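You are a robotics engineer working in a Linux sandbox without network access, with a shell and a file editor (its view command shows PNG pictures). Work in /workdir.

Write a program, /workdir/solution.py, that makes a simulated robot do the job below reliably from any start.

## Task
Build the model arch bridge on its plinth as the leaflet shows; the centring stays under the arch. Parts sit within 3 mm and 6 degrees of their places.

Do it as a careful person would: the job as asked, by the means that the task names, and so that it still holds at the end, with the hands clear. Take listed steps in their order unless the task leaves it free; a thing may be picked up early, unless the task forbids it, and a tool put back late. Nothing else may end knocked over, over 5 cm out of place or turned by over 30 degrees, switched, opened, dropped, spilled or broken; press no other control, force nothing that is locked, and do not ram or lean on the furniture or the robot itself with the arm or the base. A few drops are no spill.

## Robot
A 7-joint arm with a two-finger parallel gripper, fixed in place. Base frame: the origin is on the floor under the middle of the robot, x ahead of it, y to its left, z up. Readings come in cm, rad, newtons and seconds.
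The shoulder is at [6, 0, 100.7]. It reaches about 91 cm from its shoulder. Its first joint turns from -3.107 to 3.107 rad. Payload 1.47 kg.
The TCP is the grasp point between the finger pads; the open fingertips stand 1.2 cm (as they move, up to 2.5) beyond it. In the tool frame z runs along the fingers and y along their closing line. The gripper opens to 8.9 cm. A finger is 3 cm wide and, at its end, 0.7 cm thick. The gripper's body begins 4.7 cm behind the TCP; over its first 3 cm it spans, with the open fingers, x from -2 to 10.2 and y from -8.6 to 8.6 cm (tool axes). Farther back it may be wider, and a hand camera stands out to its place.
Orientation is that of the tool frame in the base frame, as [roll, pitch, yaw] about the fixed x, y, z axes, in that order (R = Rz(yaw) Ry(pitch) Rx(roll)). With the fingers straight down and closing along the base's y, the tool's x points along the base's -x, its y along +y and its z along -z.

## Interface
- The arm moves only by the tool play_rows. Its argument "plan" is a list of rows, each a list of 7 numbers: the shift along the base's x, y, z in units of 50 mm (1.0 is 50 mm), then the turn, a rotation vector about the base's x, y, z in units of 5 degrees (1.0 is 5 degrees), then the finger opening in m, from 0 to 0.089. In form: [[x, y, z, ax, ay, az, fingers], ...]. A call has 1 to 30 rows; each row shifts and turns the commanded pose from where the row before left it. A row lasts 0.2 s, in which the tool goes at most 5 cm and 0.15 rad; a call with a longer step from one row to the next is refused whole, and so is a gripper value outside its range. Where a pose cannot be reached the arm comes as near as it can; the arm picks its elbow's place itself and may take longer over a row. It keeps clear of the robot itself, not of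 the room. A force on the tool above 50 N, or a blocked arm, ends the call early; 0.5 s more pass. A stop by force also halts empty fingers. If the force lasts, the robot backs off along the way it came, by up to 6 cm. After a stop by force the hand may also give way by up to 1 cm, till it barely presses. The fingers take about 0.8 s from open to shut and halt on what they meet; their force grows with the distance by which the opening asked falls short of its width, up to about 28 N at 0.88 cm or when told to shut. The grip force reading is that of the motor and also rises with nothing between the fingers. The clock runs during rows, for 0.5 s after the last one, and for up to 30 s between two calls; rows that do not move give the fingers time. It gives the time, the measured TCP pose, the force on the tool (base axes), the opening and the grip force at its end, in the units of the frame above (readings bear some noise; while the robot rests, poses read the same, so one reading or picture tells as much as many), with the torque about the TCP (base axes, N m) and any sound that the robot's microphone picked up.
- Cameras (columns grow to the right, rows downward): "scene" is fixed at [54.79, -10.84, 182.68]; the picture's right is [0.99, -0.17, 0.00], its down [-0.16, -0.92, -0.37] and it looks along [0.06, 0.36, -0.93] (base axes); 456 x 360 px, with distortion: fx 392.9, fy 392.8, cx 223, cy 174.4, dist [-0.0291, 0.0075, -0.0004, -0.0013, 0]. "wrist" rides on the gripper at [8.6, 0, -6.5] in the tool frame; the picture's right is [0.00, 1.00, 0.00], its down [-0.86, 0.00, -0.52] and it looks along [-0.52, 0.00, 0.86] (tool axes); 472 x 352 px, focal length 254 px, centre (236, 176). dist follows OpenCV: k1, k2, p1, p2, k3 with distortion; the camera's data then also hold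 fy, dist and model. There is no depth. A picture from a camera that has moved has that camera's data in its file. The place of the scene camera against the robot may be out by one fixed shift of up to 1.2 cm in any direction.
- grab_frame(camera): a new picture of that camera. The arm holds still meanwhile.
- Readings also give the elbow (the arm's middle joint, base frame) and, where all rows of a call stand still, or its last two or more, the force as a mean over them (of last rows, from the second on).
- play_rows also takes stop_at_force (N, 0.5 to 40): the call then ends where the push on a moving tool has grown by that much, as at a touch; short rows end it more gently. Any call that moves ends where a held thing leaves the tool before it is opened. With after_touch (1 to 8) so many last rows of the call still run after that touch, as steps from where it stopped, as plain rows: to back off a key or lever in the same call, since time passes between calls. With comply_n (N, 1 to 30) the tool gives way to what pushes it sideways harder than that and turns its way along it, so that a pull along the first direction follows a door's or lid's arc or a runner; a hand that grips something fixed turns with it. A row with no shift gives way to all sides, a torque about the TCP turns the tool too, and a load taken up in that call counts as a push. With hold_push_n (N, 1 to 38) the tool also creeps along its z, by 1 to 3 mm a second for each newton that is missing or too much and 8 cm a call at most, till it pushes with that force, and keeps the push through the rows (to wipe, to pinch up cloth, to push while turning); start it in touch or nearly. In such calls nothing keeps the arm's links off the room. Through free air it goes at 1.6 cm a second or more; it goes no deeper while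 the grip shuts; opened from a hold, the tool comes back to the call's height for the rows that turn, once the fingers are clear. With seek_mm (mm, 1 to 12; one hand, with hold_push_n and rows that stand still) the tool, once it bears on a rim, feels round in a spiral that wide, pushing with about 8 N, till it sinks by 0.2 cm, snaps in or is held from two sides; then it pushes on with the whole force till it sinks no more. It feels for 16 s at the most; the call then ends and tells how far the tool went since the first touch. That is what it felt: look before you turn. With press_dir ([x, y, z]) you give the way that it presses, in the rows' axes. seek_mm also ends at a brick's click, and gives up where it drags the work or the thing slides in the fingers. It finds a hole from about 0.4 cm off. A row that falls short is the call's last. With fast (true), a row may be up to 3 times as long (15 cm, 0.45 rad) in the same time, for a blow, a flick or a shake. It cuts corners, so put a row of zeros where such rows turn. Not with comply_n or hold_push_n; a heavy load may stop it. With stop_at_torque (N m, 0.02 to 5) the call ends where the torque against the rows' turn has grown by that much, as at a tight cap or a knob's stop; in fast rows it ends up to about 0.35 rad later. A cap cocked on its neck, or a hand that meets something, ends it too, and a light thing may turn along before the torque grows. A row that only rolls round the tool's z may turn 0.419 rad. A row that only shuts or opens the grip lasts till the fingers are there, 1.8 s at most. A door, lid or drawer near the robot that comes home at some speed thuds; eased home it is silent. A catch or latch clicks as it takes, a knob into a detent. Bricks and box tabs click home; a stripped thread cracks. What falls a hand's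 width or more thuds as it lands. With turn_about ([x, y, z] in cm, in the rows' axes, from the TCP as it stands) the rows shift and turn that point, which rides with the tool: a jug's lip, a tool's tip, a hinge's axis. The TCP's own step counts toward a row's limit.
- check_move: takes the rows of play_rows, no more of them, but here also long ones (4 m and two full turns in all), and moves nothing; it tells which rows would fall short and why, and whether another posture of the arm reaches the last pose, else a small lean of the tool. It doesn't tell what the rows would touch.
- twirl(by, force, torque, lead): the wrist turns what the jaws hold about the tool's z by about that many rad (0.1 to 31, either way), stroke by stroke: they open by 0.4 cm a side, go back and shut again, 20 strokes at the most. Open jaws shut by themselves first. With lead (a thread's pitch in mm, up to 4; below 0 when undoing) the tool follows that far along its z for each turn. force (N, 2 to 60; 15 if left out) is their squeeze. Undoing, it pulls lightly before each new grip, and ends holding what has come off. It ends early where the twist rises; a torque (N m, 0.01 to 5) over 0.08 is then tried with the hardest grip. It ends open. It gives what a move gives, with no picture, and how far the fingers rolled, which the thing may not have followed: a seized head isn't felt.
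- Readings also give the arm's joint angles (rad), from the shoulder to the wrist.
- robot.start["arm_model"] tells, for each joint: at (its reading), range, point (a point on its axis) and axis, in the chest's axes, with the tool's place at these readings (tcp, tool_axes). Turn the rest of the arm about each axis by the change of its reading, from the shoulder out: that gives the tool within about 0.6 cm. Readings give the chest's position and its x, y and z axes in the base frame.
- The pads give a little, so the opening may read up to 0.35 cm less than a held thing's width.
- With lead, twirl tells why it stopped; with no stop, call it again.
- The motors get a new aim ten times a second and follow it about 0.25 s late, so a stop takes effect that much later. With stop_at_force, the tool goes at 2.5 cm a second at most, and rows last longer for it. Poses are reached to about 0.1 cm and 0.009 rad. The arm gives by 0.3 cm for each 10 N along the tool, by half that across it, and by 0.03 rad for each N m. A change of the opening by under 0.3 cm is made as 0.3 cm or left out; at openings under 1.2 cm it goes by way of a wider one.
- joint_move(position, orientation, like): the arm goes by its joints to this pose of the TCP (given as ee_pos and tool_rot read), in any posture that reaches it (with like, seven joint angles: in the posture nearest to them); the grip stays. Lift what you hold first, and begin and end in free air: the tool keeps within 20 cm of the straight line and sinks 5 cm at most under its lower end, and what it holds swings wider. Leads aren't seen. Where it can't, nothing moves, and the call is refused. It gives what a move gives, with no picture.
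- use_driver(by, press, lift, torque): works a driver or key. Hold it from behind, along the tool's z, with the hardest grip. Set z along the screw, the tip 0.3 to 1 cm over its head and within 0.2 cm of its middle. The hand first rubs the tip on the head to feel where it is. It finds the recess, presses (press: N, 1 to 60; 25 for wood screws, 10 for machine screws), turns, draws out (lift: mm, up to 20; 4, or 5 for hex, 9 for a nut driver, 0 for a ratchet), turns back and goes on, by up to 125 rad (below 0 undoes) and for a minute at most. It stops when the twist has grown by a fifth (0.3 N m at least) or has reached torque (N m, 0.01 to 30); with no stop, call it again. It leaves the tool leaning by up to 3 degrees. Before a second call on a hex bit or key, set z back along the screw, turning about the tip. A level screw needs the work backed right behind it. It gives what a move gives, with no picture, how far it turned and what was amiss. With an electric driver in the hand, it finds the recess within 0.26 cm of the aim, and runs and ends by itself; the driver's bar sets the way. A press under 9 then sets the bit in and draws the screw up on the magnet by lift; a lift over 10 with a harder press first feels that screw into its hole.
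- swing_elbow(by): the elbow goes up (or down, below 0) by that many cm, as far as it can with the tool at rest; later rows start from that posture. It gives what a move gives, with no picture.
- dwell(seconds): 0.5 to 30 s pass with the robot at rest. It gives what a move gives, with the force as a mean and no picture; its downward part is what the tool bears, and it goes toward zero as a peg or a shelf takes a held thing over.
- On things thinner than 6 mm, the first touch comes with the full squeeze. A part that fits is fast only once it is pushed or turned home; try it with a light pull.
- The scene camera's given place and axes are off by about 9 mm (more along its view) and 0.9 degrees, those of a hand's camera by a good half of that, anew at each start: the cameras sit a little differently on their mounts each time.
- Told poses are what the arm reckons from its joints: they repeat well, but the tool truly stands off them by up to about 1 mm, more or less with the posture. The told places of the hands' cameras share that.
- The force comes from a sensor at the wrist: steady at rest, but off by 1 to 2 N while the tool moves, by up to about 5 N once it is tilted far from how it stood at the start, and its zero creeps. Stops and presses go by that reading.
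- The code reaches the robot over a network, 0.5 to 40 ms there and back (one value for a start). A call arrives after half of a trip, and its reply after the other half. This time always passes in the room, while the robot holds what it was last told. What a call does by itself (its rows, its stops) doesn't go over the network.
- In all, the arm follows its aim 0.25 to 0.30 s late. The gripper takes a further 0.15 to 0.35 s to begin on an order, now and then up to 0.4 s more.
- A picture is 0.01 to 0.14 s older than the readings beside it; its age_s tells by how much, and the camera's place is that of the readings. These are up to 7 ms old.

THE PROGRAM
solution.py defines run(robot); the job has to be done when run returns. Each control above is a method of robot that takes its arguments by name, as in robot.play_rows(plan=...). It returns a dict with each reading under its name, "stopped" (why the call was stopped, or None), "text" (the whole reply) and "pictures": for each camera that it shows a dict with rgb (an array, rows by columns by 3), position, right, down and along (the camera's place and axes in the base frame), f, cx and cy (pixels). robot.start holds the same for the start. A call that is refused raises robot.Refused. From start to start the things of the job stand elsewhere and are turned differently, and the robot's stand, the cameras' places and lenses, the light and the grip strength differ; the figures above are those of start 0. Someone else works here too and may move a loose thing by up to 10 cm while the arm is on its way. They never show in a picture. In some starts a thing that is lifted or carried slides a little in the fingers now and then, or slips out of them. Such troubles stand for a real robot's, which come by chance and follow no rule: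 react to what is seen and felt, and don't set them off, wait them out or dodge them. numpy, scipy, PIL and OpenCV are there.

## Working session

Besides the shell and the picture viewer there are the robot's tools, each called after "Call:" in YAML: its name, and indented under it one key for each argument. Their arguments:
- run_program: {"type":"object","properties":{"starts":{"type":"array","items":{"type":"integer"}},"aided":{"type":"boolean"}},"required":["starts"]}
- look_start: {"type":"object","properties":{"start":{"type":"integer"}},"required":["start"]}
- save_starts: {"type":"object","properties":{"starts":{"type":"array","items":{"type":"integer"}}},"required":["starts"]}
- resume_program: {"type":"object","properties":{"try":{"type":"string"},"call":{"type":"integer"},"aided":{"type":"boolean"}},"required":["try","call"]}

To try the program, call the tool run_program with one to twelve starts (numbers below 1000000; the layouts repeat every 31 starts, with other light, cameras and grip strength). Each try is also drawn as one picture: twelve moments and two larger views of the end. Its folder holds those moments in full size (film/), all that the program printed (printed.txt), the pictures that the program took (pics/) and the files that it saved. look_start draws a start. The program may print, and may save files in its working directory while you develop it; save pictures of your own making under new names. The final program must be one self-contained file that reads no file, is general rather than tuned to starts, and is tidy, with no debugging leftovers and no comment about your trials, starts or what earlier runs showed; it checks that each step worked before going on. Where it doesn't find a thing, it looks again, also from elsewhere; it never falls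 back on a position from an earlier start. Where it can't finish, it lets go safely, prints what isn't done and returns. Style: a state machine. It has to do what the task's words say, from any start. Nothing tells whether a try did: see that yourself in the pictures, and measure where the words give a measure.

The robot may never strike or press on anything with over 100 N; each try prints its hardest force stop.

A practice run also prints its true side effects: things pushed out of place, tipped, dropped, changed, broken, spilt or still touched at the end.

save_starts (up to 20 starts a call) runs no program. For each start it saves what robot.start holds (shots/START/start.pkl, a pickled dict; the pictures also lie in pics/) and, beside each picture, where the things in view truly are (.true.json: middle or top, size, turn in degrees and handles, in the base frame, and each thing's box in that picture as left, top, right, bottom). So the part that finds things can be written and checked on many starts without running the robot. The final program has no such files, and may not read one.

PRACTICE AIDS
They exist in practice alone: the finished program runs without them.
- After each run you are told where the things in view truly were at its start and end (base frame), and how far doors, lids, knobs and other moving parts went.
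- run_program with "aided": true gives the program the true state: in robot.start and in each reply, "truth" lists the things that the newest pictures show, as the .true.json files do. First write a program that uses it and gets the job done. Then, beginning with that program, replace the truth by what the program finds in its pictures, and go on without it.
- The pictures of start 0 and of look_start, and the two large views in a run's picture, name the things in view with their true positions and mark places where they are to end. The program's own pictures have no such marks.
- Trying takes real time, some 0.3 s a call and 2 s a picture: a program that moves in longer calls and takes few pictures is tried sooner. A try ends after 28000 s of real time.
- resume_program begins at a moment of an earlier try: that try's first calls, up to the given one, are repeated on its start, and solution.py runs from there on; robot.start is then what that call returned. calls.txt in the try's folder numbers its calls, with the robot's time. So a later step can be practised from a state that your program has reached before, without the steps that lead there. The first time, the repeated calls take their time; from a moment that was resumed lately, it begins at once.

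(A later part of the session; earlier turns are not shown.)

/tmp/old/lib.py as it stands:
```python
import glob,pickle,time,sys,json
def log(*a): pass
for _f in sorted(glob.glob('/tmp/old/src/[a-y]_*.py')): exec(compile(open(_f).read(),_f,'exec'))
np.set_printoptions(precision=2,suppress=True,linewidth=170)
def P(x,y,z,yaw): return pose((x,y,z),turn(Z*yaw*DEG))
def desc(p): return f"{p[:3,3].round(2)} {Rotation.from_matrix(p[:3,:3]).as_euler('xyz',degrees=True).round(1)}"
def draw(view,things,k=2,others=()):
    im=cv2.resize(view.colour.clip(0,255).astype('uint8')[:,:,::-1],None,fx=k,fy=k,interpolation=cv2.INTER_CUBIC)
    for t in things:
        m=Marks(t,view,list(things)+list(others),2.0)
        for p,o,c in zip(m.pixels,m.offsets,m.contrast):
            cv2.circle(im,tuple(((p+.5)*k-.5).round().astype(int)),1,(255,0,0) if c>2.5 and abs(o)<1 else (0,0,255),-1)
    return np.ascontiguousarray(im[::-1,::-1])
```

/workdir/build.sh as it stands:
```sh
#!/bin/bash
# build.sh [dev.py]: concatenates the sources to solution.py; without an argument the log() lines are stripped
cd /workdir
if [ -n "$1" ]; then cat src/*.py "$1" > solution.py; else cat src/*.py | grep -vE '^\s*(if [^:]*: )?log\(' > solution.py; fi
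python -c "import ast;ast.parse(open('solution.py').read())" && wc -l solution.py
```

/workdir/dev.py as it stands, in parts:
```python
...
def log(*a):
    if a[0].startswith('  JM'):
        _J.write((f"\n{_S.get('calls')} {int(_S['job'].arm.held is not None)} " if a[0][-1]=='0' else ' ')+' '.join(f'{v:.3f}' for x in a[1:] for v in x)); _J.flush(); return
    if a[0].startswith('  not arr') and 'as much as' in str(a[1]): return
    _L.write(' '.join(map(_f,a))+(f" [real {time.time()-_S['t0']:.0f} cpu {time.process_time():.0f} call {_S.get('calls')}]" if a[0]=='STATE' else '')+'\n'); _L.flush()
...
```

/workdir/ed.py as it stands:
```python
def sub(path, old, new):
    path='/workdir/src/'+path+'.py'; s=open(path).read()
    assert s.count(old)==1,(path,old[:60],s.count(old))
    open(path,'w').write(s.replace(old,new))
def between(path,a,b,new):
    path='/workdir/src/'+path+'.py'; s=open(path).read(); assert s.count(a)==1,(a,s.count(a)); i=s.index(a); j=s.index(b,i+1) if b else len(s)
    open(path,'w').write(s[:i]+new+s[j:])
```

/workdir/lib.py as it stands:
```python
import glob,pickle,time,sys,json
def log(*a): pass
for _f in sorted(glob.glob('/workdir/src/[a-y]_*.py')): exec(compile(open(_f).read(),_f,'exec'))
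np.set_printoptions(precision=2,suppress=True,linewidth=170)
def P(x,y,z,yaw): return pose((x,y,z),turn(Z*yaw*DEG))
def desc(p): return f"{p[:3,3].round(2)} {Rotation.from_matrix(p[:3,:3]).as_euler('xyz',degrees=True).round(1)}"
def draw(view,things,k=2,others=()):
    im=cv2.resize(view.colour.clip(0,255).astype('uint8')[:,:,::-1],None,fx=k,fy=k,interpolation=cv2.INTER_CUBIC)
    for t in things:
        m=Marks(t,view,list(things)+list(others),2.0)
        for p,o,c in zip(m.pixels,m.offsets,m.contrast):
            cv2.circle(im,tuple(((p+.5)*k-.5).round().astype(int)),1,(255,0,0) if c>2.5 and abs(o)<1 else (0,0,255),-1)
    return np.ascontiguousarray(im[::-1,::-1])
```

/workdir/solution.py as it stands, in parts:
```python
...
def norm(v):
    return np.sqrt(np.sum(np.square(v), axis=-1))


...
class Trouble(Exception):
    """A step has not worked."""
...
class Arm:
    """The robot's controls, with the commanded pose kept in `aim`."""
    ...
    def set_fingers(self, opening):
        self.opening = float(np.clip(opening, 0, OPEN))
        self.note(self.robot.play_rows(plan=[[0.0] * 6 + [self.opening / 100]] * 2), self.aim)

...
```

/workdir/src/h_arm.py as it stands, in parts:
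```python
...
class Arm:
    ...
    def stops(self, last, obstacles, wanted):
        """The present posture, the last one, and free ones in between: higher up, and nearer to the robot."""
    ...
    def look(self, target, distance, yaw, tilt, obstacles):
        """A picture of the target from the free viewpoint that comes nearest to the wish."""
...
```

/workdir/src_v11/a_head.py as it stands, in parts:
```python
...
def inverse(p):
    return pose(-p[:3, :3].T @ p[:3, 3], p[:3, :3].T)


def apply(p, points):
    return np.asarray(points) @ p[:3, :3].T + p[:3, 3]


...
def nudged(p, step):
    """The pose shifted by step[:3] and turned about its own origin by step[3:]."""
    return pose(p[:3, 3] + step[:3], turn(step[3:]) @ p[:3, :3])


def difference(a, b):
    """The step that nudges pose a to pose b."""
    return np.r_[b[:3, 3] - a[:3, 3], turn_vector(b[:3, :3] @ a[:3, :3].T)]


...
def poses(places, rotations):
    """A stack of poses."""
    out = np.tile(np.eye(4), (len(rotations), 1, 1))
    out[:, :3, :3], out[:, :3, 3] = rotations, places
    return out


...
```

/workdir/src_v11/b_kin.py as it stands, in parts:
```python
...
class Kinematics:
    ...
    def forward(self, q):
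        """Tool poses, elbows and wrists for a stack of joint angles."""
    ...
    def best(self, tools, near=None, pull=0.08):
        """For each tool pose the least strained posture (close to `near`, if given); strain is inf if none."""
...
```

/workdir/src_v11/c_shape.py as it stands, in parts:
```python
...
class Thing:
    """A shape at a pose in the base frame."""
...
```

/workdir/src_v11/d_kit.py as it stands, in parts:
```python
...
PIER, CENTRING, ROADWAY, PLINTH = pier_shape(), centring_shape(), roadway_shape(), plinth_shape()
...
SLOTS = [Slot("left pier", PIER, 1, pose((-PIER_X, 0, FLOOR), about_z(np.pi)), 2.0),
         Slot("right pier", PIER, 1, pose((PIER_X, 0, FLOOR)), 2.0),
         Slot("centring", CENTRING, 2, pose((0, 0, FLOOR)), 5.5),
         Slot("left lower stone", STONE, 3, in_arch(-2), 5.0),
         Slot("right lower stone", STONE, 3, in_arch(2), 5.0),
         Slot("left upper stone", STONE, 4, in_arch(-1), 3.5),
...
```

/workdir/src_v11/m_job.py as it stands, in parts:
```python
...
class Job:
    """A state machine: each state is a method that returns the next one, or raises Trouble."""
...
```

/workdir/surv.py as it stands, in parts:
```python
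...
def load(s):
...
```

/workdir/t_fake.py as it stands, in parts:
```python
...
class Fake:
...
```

Call:
resume_program:
  try: "033_start500041"
  call: 455
  aided: true

```text
start 500041: the program ran to its end; ended at 914 s after 207 calls; force stops 0; side effects: none; picture: runs/034_start500041/film.png
truly, at the start (base frame, cm): bridge pier middle [46.3, 41.8, 86.8], turned -8.0 degrees; bridge pier middle [78.9, 7.9, 86.8], turned 124.0 degrees; arch centring middle [37.8, 36.4, 84.7], turned -42.0 degrees; arch stone middle [28.3, 33.2, 82.9], turned -51.0 degrees; arch stone middle [31.7, 27.5, 82.9], turned -137.0 degrees; arch stone middle [78.4, -2.8, 82.9], turned 149.0 degrees; arch stone middle [72.9, -7.6, 82.9], turned -71.0 degrees; keystone middle [67.1, -3.0, 83.1], turned -112.0 degrees; roadway middle [48.4, 12.4, 82.4], turned -44.0 degrees; model board middle [55.5, 19.4, 80.7], turned -45.0 degrees; bridge plinth middle [57.6, 21.6, 82.3], turned -45.0 degrees
truly, at the end (base frame, cm): bridge pier middle [50.7, 28.6, 88.0], turned 135.0 degrees; bridge pier middle [64.9, 14.4, 88.0], turned -45.0 degrees; arch centring middle [57.8, 21.5, 85.9], turned -45.0 degrees; arch stone middle [53.3, 26.1, 87.5], turned -45.0 degrees; arch stone middle [31.8, 27.5, 82.9], turned -137.0 degrees; arch stone middle [78.4, -2.8, 82.9], turned 149.0 degrees; arch stone middle [72.9, -7.6, 82.9], turned -71.0 degrees; keystone middle [67.1, -3.0, 83.1], turned -112.0 degrees; roadway middle [48.4, 12.4, 82.4], turned -44.0 degrees; bridge plinth middle [57.8, 21.5, 82.3], turned -45.0 degrees; model board middle [55.5, 19.4, 80.7], turned -45.0 degrees; bridge leaflet middle [73.2, 37.1, 93.3], turned -45.0 degrees;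 loan card middle [41.0, 62.2, 80.1], turned -135.0 degrees
solution.py:2192: UserWarning: Gimbal lock detected. Setting third angle to zero since it is not possible to uniquely determine all angles.
  _L.write(' '.join(map(_f,a))+(f" [real {time.time()-_S['t0']:.0f} cpu {time.process_time():.0f} call {_S.get('calls')}]" if a[0]=='STATE' else '')+'\n'); _L.flush()
Not done: right lower stone, left upper stone, right upper stone, keystone, roadway
```

```bash
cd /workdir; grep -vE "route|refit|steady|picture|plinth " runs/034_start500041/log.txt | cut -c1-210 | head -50
```

```text
STATE locate 622.200 [real 822 cpu 1 call 0]
STATE choose 622.200 [real 822 cpu 1 call 0]
table ['right pier'] [[15.66]]
best spot 17.317 1.592 211 98
MOVE pier mid[31.25 17.44  0.66] rpy[90.   0.  87.5] -> pier mid[-40.  -5.   2.] rpy[-90.  90.   0.] kind 424 open 8.9 | ASKEW z[ 0.16  0.85 -0.5 ] x[0.1 0.5 0.9] tcp[27.2 13.6  2.4] | z[ 0.5   0.22 -0.84] x[-0
STATE approach 622.200 [real 841 cpu 21 call 0]
  part pier mid[31.23 17.55  0.76] rpy[90.1 -0.1 87.8] err[-0.06 -0.08  0.11] 0.845
  part pier mid[31.19 17.53  0.74] rpy[90.1 -0.1 87.7] err[-0.1  -0.06  0.1 ] 0.907
STATE take 657.500 [real 880 cpu 21 call 12]
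  width 3.840 26.700 [ 0.  -0.7  0.7]
  held [0.9, 0.9, 0.9, 0.9, 0.9, 0.9, 0.9, 0.43, 0.26, 0.25, 0.19, 0.24, 0.73, 0.22, 0.88, 0.28, 0.23, 0.3, 0.5, 0.21, 0.19, 0.22, 0.21, 0.88, 0.4, 0.33, 0.32, 0.26, 0.26, 0.2] [-0.074 -0.191  0.043 -0.008 -0.0
STATE put_aside 661.700 [real 888 cpu 22 call 16]
  access [5.494] [5.64]
  carry 2.911 0.500 0.000
  gap 0.551
STATE release 681.200 [real 919 cpu 22 call 29]
STATE inspect 685.800 [real 924 cpu 23 call 31]
misses left pier[-0. -0. -0.]0.0
STATE choose 702.900 [real 945 cpu 23 call 49]
table ['right pier'] [[1.53]]
MOVE pier mid[-39.85  -5.     1.91] rpy[ 77.5  89.3 166.1] err[ 0.   -0.03  0.01] -> right pier kind 49 open 6.2 | z[-0.02 -0.64 -0.77] x[ 0.   0.8 -0.6] tcp[-39.9  -5.5   2.3] | z[ 0.77 -0.   -0.64] x[0.6 0.  
STATE approach 702.900 [real 949 cpu 27 call 49]
  part pier mid[-39.78  -4.94   1.97] rpy[-52.1  89.8  36.8] err[ 0.09 -0.04  0.07] 0.941
  part pier mid[-39.78  -4.91   2.01] rpy[-53.4  89.8  35.6] err[ 0.11 -0.01  0.1 ] 0.866
STATE take 724.400 [real 973 cpu 28 call 64]
  width 4.390 25.800 [-1.3 -1.2  1.6]
  held [0.97] [ 0.044 -0.006 -0.04   0.005 -0.001 -0.005]
STATE line_up 728.400 [real 980 cpu 28 call 68]
  access [0.963] [6.19]
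  carry 8.515 2.500 3.500
  held [0.99] [-0.004 -0.037 -0.013  0.002 -0.002  0.001]
  held [1.0] [-0.001 -0.013 -0.002  0.001 -0.     0.001]
  hover miss [ 0.014 -0.064  0.083 -0.002  0.002 -0.004] [-0.022  0.044 -0.094  0.001 -0.001  0.004]
STATE lower 744.600 [real 1011 cpu 28 call 83]
  corner -1 -0.121
    in [ 0.068 -1.054 -1.405]
    in [-0.07   1.205 -0.594]
    in [ 0.139 -0.7   -1.404]
    in [-0.074 -1.337 -1.406]
  gap -0.089 [ 0.071 -0.359  1.098] [ 0.04  0.   -0.02]
  pushed [-2.969 -0.285  1.201]
STATE release 758.800 [real 1040 cpu 29 call 93]
STATE inspect 762.800 [real 1046 cpu 29 call 95]
misses left pier[-0.6 -0.3  0.1]0.4 right pier[ 0.2  0.2 -0.1]0.2
STATE choose 773.900 [real 1061 cpu 30 call 107]
table ['centring'] [[0.0]]
MOVE centring mid[-24.47  -3.46   3.24] rpy[  -0.2   -0.1 -177.2] err[ 0.08 -0.1   0.15] -> centring kind 54 open 6.2 | z[-0.  0. -1.] x[-1. -0.  0.] tcp[-24.5  -3.5   5. ] | z[-0. -0. -1.] x[-1.  0.  0.] tcp[ 
STATE approach 773.900 [real 1066 cpu 35 call 107]
  part centring mid[-24.58  -3.43   3.3 ] rpy[  -0.3    0.5 -177. ] err[ 0.02 -0.    0.2 ] 0.986
  part centring mid[-24.58  -3.45   3.22] rpy[  -0.3    0.3 -177. ] err[ 0.01 -0.02  0.13] 0.982
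```

```bash
cd /workdir; awk '{printf "%s:%s:%s ", $1,$2,substr($4,1,2)}' runs/033_start500036/calls.txt | cut -d' ' -f215-380; ls runs/033_start500036/pics | grep wrist.png | cut -c1-3 | tr '\n' ' '; cat t_state.py; cat t_route2.py | head -40
```

```text
215:345.6:dw 216:345.7:gr 217:346.9:jo 218:348.0:jo 219:349.0:dw 220:349.1:gr 221:356.1:pl 222:357.2:jo 223:358.3:jo 224:359.4:jo 225:360.5:jo 226:361.7:jo 227:362.9:jo 228:364.0:jo 229:365.3:jo 230:366.4:jo 231:367.4:dw 232:367.4:gr 233:369.8:pl 234:370.8:dw 235:370.9:gr 236:374.4:pl 237:376.0:pl 238:377.6:pl 239:378.6:dw 240:378.6:gr 241:379.9:pl 242:381.8:jo 243:383.6:jo 244:384.7:jo 245:385.8:jo 246:386.9:jo 247:388.0:jo 248:389.1:jo 249:390.1:jo 250:391.2:jo 251:392.2:jo 252:393.3:jo 253:394.6:jo 254:395.7:jo 255:397.7:pl 256:398.7:dw 257:398.7:gr 258:401.2:pl 259:402.2:dw 260:402.3:gr 261:403.1:pl 262:404.1:dw 263:405.5:pl 264:406.9:pl 265:410.3:pl 266:411.2:pl 267:412.6:pl 268:415.2:pl 269:417.0:pl 270:418.3:pl 271:419.7:pl 272:421.2:pl 273:424.0:pl 274:425.4:jo 275:426.5:jo 276:427.6:jo 277:428.8:jo 278:429.9:jo 279:430.9:jo 280:432.0:jo 281:433.1:jo 282:434.1:jo 283:435.2:jo 284:436.2:dw 285:436.3:gr 286:437.5:jo 287:438.6:jo 288:439.7:dw 289:439.7:gr 290:446.5:pl 291:448.3:jo 292:450.1:jo 293:451.1:dw 294:451.2:gr 295:454.9:pl 296:455.9:dw 297:455.9:gr 298:459.5:pl 299:461.1:pl 300:462.6:pl 301:463.7:dw 302:463.7:gr 303:464.8:pl 304:466.0:jo 305:467.1:dw 306:470.6:pl 307:471.8:jo 308:472.8:jo 309:473.8:jo 310:474.8:dw 311:474.9:gr 312:476.1:jo 313:477.1:jo 314:478.1:jo 315:479.2:dw 316:479.2:gr 317:480.9:jo 318:482.0:jo 319:483.1:jo 320:484.1:dw 321:484.1:gr 322:485.4:jo 323:486.4:jo 324:487.5:jo 325:488.6:jo 326:489.7:jo 327:490.8:jo 328:491.9:jo 329:493.0:jo 330:494.1:jo 331:495.3:jo 332:496.4:jo 333:497.5:jo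 334:498.8:jo 335:499.9:jo 336:501.2:jo 337:502.2:jo 338:503.3:jo 339:504.4:jo 340:505.5:dw 341:505.5:gr 342:506.7:jo 343:507.7:jo 344:508.8:jo 345:509.8:jo 346:510.9:dw 347:510.9:gr 348:520.5:pl 349:521.6:jo 350:523.2:jo 351:524.2:dw 352:524.2:gr 353:527.8:pl 354:528.8:dw 355:528.9:gr 356:532.4:pl 357:534.0:pl 358:535.6:pl 359:536.6:dw 360:536.6:gr 361:537.7:pl 362:539.1:jo 363:540.1:jo 364:541.3:jo 365:542.3:jo 366:544.0:jo 367:545.9:jo 368:546.9:dw 369:547.0:gr 370:549.4:pl 371:550.5:dw 372:550.5:gr 373:551.4:pl 374:552.4:dw 375:556.5:pl 376:557.5:pl 377:560.5:pl 378:561.5:pl 379:562.9:pl 380:564.7:pl
000 021 030 035 044 064 071 078 085 107 114 121 129 146 150 156 166 169 172 192 197 211 215 220 251 255 268 271 276 294 297 324 328 334 337 342 352 357 362 383 389 394 398 403 412 415 445 449 461 465 470 477 501 505 516 519 524 548 552 563 566 571 579 590 595 610 613 618 625 629 652 656 666 669 674 684 687 699 704 710 713 718 753 758 764 767 772 782 785 788 800 804 813 817 822 827 830 842 846 851 856 859 # t_state.py <run> <idx>: a Job on the fake in a recorded state
import lib,t_fake
from lib import *
def state(run,i):
    r=pickle.load(open(f'/workdir/runs/{run}/rec.pkl','rb')); x=r['rec'][i]
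    f=t_fake.Fake(r['start']); job=f.job=Job(f); b=job.bench
    b.site=x['site']; b.plinth.at=x['plinth']; b.parts=[Thing(t_fake.NAMES[n],a) for n,a in x['parts']]
    return job
def layout(run,i):
    r=pickle.load(open(f'/workdir/runs/{run}/rec.pkl','rb')); x=r['rec'][i]
    return dict(start=r['start'],site=x['site'],parts=x['parts'])
import lib,t_fake
from lib import *
d=pickle.load(open('v/noway.pkl','rb')); S={v.name:v for v in vars(lib).values() if isinstance(v,Shape)}
f=t_fake.Fake(d['start']); arm=Arm(f); f.q=d['q']; f.p=d['aim']; f.w=d['w']; arm.reading=f.rep(); arm.aim=d['aim']; arm.held=Thing(S[d['held'][0]],d['held'][1])
obs=[Thing(S[n],a) for n,a in d['obs']]; K=arm.kinematics; site=obs[0].at
q1=K.best(d['goal'],d['like'],3.0)[0][0]; print(d['q'],q1,d['like'], difference(K.forward(q1)[0][0],d['goal'])*1000)
for w in (1.5,.5):
    t=time.time(); print(len(arm.stops(q1,obs,w))); r=arm.route(q1,obs,w); print(time.time()-t)
    for q in r or []: print(q,apply(inverse(site),K.forward(q)[0][0,:3,3]))
```

```bash
cd /workdir; python pics.py 033_start500036 150 156 166 169 172 192 211 215 220; awk '{printf "%s:%s:%s ", $1,$2,substr($4,1,2)}' runs/033_start500036/calls.txt | cut -d' ' -f118-214
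```

```text
118:157.0:jo 119:158.1:jo 120:159.3:jo 121:160.4:jo 122:161.5:jo 123:162.5:dw 124:162.5:gr 125:166.3:pl 126:167.3:dw 127:167.3:gr 128:170.9:pl 129:172.4:pl 130:174.0:pl 131:175.1:dw 132:175.1:gr 133:176.1:pl 134:177.5:jo 135:178.5:jo 136:179.6:jo 137:180.7:jo 138:181.8:jo 139:183.6:pl 140:184.6:dw 141:184.6:gr 142:187.2:pl 143:188.2:dw 144:188.3:gr 145:189.3:pl 146:190.3:dw 147:190.4:gr 148:191.2:pl 149:192.2:dw 150:193.6:pl 151:195.0:pl 152:198.2:pl 153:199.1:pl 154:200.5:pl 155:203.3:pl 156:205.0:pl 157:206.9:pl 158:208.4:pl 159:209.8:pl 160:212.5:pl 161:213.7:jo 162:214.8:jo 163:215.8:jo 164:216.9:dw 165:216.9:gr 166:218.1:jo 167:219.2:jo 168:220.2:dw 169:220.2:gr 170:234.5:pl 171:235.7:jo 172:236.7:jo 173:237.8:jo 174:238.9:jo 175:240.0:jo 176:241.1:jo 177:242.2:jo 178:243.3:jo 179:244.4:jo 180:245.5:jo 181:246.6:dw 182:246.6:gr 183:250.2:pl 184:251.2:dw 185:251.3:gr 186:254.9:pl 187:256.4:pl 188:258.0:pl 189:259.0:dw 190:259.0:gr 191:269.4:dw 192:275.1:pl 193:287.4:dw 194:300.9:dw 195:311.2:dw 196:318.0:jo 197:319.8:jo 198:321.6:jo 199:322.7:jo 200:326.9:pl 201:328.2:pl 202:331.0:pl 203:332.2:jo 204:333.3:jo 205:334.6:jo 206:335.7:jo 207:336.8:jo 208:337.9:jo 209:339.0:jo 210:340.1:jo 211:341.2:jo 212:342.3:jo 213:343.5:jo 214:344.6:jo
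```

View /workdir/v/rec.png

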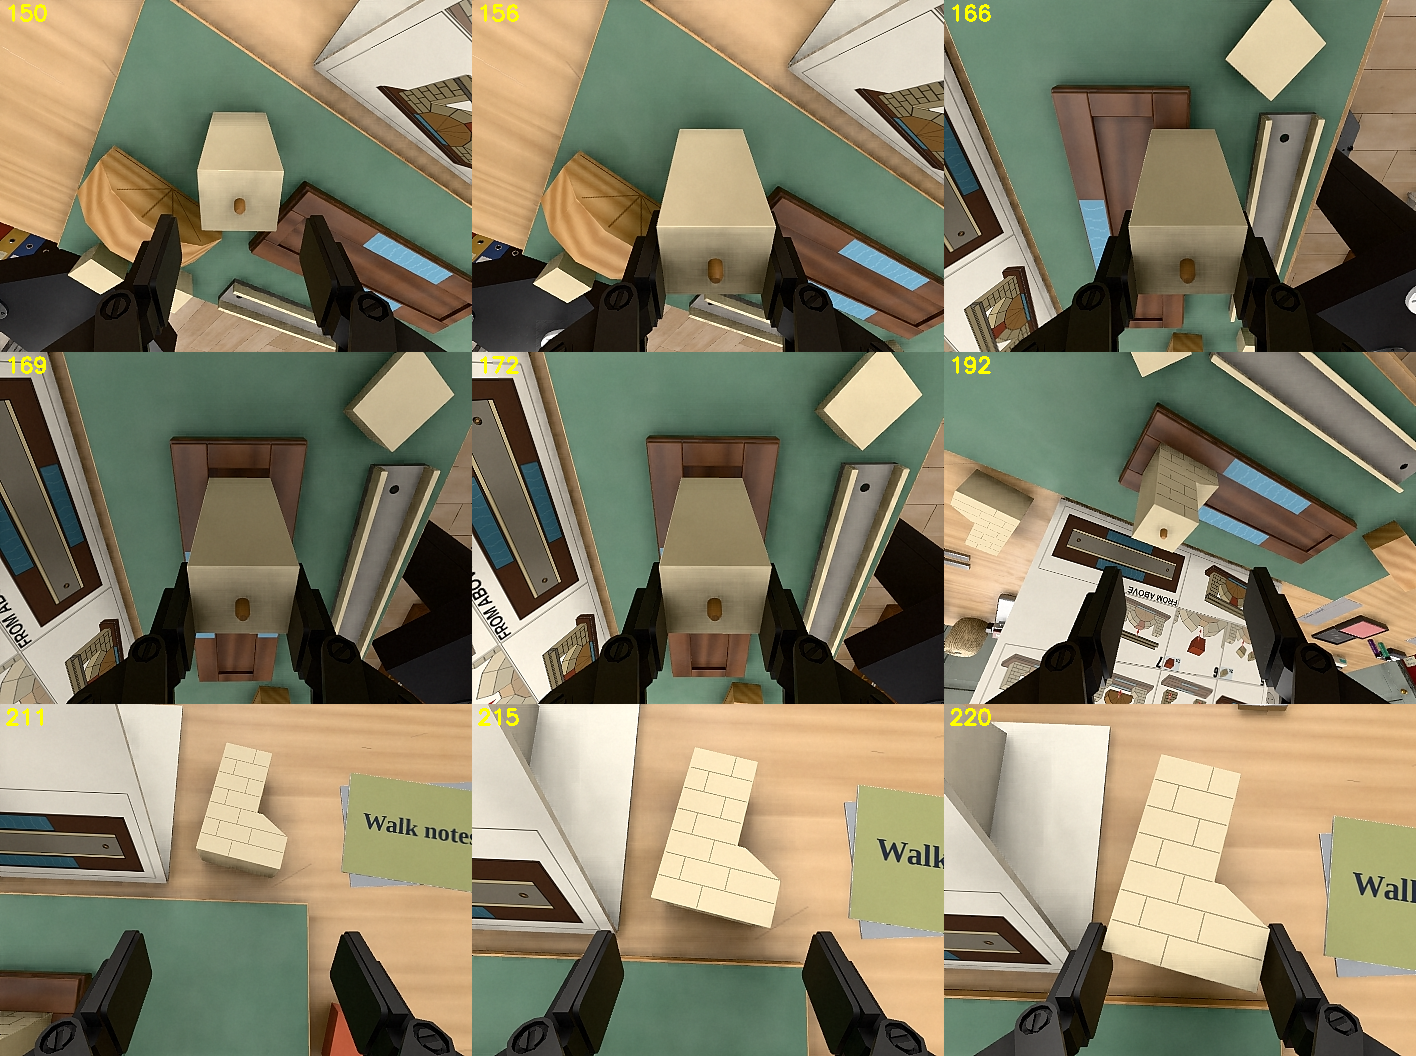

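```bash
cd /workdir; cat > t_far4.py <<'EOF'
# t_far4.py <n> <layouts>: fetch of the far pier with noise, the part not turning in the fingers; counts route failures
from t_state import *
import io,contextlib
n=int(sys.argv[1])
for L in map(int,sys.argv[2:]):
    d=pickle.load(open(f'lay/{L}.pkl','rb')); S=inverse(d['site']); rnd=np.random.default_rng(L); out=[]
    for k in range(n):
        f=t_fake.Fake(d['start']); job=f.job=Job(f); b=job.bench; b.site=b.plinth.at=d['site']
        b.parts=[Thing(t_fake.NAMES[n_],a) for n_,a in d['parts']]
        piers=sorted([p for p in b.parts if p.shape is PIER],key=lambda p:apply(S,p.middle)[0]); piers[0].at=b.site@SLOTS[0].ways[0]; p=piers[1]
        p.at=nudged(p.at,rnd.normal(size=6)*[.15,.15,.05,.005,.005,.02])
        def mh(view,turning=None):
            if turning is not None: job.arm.held.at=nudged(job.arm.held.at,rnd.uniform(0,.6)*difference(job.arm.held.at,turning))
        b.measure_held=mh; b.update=b.steady=b.follow_plinth=lambda *a,**k:None; b.refit=lambda part,*a,**k:(part,1.0)
        routes=[]; lib.log=lambda *a:routes.append(a[1:]) if a[0]=='  route' and job.arm.held else None
        t=time.time(); st=job.choose; tr=0
        try:
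            b.look(10,0,24,-20,15,5)
            while st!=job.release and st!=job.lower and tr<6:
                try: st=st()
                except Trouble as e: tr+=1; st=job.recover; last=str(e)[:12]
        except Exception as e: print('EXC',e)
        out.append(f"{tr}{last if tr else ''}{routes[-1] if routes else ''}k{job.move.grip.kinds[0]}/{time.time()-t:.0f}s")
    print(L,' '.join(out),flush=True)
EOF
export OMP_NUM_THREADS=1; (python t_far4.py 6 6 > /tmp/f6.txt 2>&1 &); timeout 560 python t_far4.py 6 16; cat /tmp/f6.txt
```

```text
16 0(4, 4, 1.5)k233/15s 1no free way (3, 4, 1.5)k232/21s 0(4, 4, 1.5)k333/12s 1no free way (3, 4, 1.5)k232/22s 1no free way (4, 4, 1.5)k232/25s 1no free way (5, 4, 1.5)k232/27s
```

```bash
sleep 20; cat /tmp/f6.txt; cd /workdir
```

```text
(no output)
```

```bash
cd /workdir; sleep 100; cat /tmp/f6.txt; cat > /tmp/e6.py <<'EOF'
from ed import *
between('h_arm','    def stops(self, last, obstacles, wanted):','            angles, strains = self.kinematics.best(tools, near, 2.0)','''    def stops(self, last, obstacles, wanted):
        """The present posture, the last one, and free ones in between: higher up, nearer to the robot, drawn back."""
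        postures, ends = [self.joints, last], self.kinematics.forward([self.joints, last])[0][:, :3, 3]
        for part in np.linspace(0, 1, 7):
            near, place = self.joints + part * (last - self.joints), ends[0] + part * (ends[1] - ends[0])
            axes = self.kinematics.forward(near)[0][0, :3, :3]
            shifts = [inwards * (self.kinematics.shoulder - place) for inwards in (0, 0.1, 0.2, 0.32)]
            shifts += [-back * axes[:, 2] for back in (4, 9, 16) if part in (0, 1)]
            places = [place + rise * Z + shift * (X + Y) for rise in (0, 3, 6, 10, 14, 19, 25, 32) for shift in shifts]
            tools = poses(places, [axes] * len(places))
''')
EOF
python /tmp/e6.py; export OMP_NUM_THREADS=1; timeout 400 python t_far4.py 6 16; cat /tmp/f6.txt
```

```text
16 0(5, 4, 1.5)k233/18s 0(5, 4, 1.5)k232/16s 0(4, 4, 1.5)k333/13s 0(4, 4, 1.5)k232/15s 0(4, 4, 1.5)k232/14s 0(4, 4, 1.5)k232/14s
```

```bash
cd /workdir; cat /tmp/f6.txt; pkill -f "t_far4.py 6 6"; sed -i 's/out.append(f"{tr}\(.*\)$/out.append(f"{tr}\1; print(L,out[-1],flush=True)/; s/^    print(L,. ..join(out),flush=True)$//' t_far4.py; export OMP_NUM_THREADS=1; (timeout 400 python t_far4.py 6 0 29 26 19 > /tmp/f0.txt 2>&1 &); timeout 400 python t_far4.py 6 6; cat /tmp/f0.txt
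```

```text
6 0(2, 4, 1.5)k240/69s
6 0(3, 4, 1.5)k240/67s
6 0(7, 4, 1.5)k338/60s
6 0(4, 4, 1.5)k240/107s
6 0(6, 4, 1.5)k240/96s
0 0(4, 4, 1.5)k26/16s
0 0(4, 4, 1.5)k26/12s
0 0(3, 4, 1.5)k26/11s
0 0(4, 4, 1.5)k26/11s
0 0(4, 4, 1.5)k26/11s
0 0(4, 4, 1.5)k26/13s
29 0(2, 4, 1.5)k24/30s
29 0(4, 4, 1.5)k112/27s
29 0(2, 4, 1.5)k23/25s
29 0(1, 4, 1.5)k148/32s
29 0(1, 4, 1.5)k23/22s
29 0(2, 4, 1.5)k24/24s
26 0(4, 4, 1.5)k267/14s
26 0(4, 4, 1.5)k232/15s
26 0(5, 4, 1.5)k231/15s
26 0(4, 4, 1.5)k267/14s
26 0(6, 4, 1.5)k232/13s
26 0(5, 4, 1.5)k232/14s
19 0(2, 4, 1.5)k52/5s
19 0(2, 4, 1.5)k52/4s
19 0(2, 4, 1.5)k16/4s
19 0(3, 4, 1.5)k16/5s
19 0(2, 4, 1.5)k16/6s
19 0(3, 4, 1.5)k16/5s
```

```bash
cd /workdir; cat t_slips.py; python t_slips.py 2>&1 | tail -30 | cut -c1-220
```

```text
import glob,re
n=0;takes=0
for f in sorted(glob.glob('runs/0[12][0-9]_*/log.txt')):
    calls={}
    try:
        for l in open(f.replace('log.txt','calls.txt')):
            p=l.split()
            if p and p[0].isdigit(): calls[int(p[0])]=(float(p[1]),p[3])
    except Exception as e: continue
    take=None; k=0; done=False
    for l in open(f):
        if l.startswith('STATE take'): take=(float(l.split()[2]),int((re.search(r'call (\d+)',l) or [0,0])[1])); k+=1; takes+=1; done=False
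        if l.startswith('STATE'): st=l.split()[1]
        m=re.match(r'\s+call (\d+) (\w+) .*left the tool',l)
        if m and not done:
            c=int(m.group(1)); done=True
            print(f[5:-8],'grasp',k,st,m.group(2),'t since take',round(calls.get(c,(0,))[0]-take[0],1),'calls',c-take[1])
        elif 'slipped out' in l and not done:
            done=True; print(f[5:-8],'grasp',k,st,'(noticed later)')
print(takes)
015_start89 grasp 1 line_up joint_move t since take 5.3 calls 5
015_start90 grasp 2 line_up joint_move t since take 7.5 calls 5
015_start90 grasp 6 line_up joint_move t since take 10.6 calls 7
015_start91 grasp 5 line_up joint_move t since take 6.8 calls 5
017_start1 grasp 5 take play_rows t since take -231.6 calls 2
018_start132 grasp 7 take play_rows t since take 3.0 calls 2
018_start133 grasp 5 line_up joint_move t since take 6.0 calls 5
018_start134 grasp 10 take play_rows t since take 2.9 calls 2
023_start500013 grasp 3 line_up joint_move t since take 7.0 calls 6
023_start500013 grasp 7 line_up joint_move t since take 6.3 calls 7
023_start500019 grasp 3 line_up play_rows t since take 5.7 calls 5
023_start500030 grasp 6 line_up joint_move t since take 6.4 calls 5
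027_start600010 grasp 3 line_up joint_move t since take 7.5 calls 6
027_start600010 grasp 6 line_up joint_move t since take 8.1 calls 7
027_start600016 grasp 3 line_up joint_move t since take 13.8 calls 11
027_start600021 grasp 7 line_up joint_move t since take 8.4 calls 7
027_start600021 grasp 10 line_up joint_move t since take 6.7 calls 6
027_start600031 grasp 7 line_up joint_move t since take 6.7 calls 7
027_start600031 grasp 10 line_up joint_move t since take 5.4 calls 5
027_start600031 grasp 12 take play_rows t since take 3.0 calls 2
028_start500029 grasp 5 line_up joint_move t since take 6.2 calls 5
028_start500029 grasp 9 take play_rows t since take 3.2 calls 2
028_start600016 grasp 9 line_up joint_move t since take 6.7 calls 5
028_start600043 grasp 2 line_up play_rows t since take 5.9 calls 5
029_start600051 grasp 6 take play_rows t since take 6.5 calls 5
029_start600053 grasp 8 line_up joint_move t since take 9.9 calls 9
029_start600054 grasp 18 put_aside joint_move t since take 6.4 calls 5
029_start600054 grasp 20 take play_rows t since take 3.0 calls 2
029_start600054 grasp 32 put_aside joint_move t since take 6.4 calls 6
953
```

```bash
cd /workdir; cat > exp12.py <<'EOF'

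# ---- experiment: up to three parts a run are let fall early on their way, to practise the recovery
import random
_E=dict(n=0,left=None); _rnd=random.SystemRandom(); _note=Arm.note; _take=Job.take
def _tk(job):
    _E['left']=_rnd.choice([2,3,3,3,4,4,5,5,6,8]) if _E['n']<3 and _rnd.random()<.35 else None
    if _E['left']: _E['left']-=1
    return _take(job)
_tk.__name__='take'; Job.take=_tk
def _nt(arm,reply,aim):
    moved=norm(difference(arm.aim,aim))>1e-6; ok=_note(arm,reply,aim)
    if arm.held and moved and _E['left']:
        _E['left']-=1
        if not _E['left'] and arm.gripping:
            _E['n']+=1; log('EMULATED DROP',_E['n'],Thing(arm.held.shape,arm.aim@arm.held.at))
            o=arm.opening; arm.set_fingers(arm.width+1); arm.set_fingers(o); raise Trouble('emulated drop')
    return ok
Arm.note=_nt
_lower=Job.lower
def _lo(job): _E['left']=None; return _lower(job)
_lo.__name__='lower'; Job.lower=_lo
EOF
cat dev.py exp12.py > exp12b.py; ./build.sh exp12b.py; awk 'length>120 {print FILENAME": "FNR": "length}' src/*.py | grep -v log; rm -rf src_v12; cp -r src src_v12; python -c "print([(s,s%31) for s in range(600060,600092)])"
```

```text
2254 solution.py
[(600060, 24), (600061, 25), (600062, 26), (600063, 27), (600064, 28), (600065, 29), (600066, 30), (600067, 0), (600068, 1), (600069, 2), (600070, 3), (600071, 4), (600072, 5), (600073, 6), (600074, 7), (600075, 8), (600076, 9), (600077, 10), (600078, 11), (600079, 12), (600080, 13), (600081, 14), (600082, 15), (600083, 16), (600084, 17), (600085, 18), (600086, 19), (600087, 20), (600088, 21), (600089, 22), (600090, 23), (600091, 24)]
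```

```bash
cd /workdir; tail -22 solution.py | head -8; ls -d src_v1*
```

```text
    pickle.dump(dict(rec=_S['rec'],start={k:v for k,v in robot.start.items() if k!='pictures'}),open('rec.pkl','wb'))

# ---- experiment: up to three parts a run are let fall early on their way, to practise the recovery
import random
_E=dict(n=0,left=None); _rnd=random.SystemRandom(); _note=Arm.note; _take=Job.take
def _tk(job):
    _E['left']=_rnd.choice([2,3,3,3,4,4,5,5,6,8]) if _E['n']<3 and _rnd.random()<.35 else None
    if _E['left']: _E['left']-=1
src_v1
src_v10
src_v11
src_v12
```

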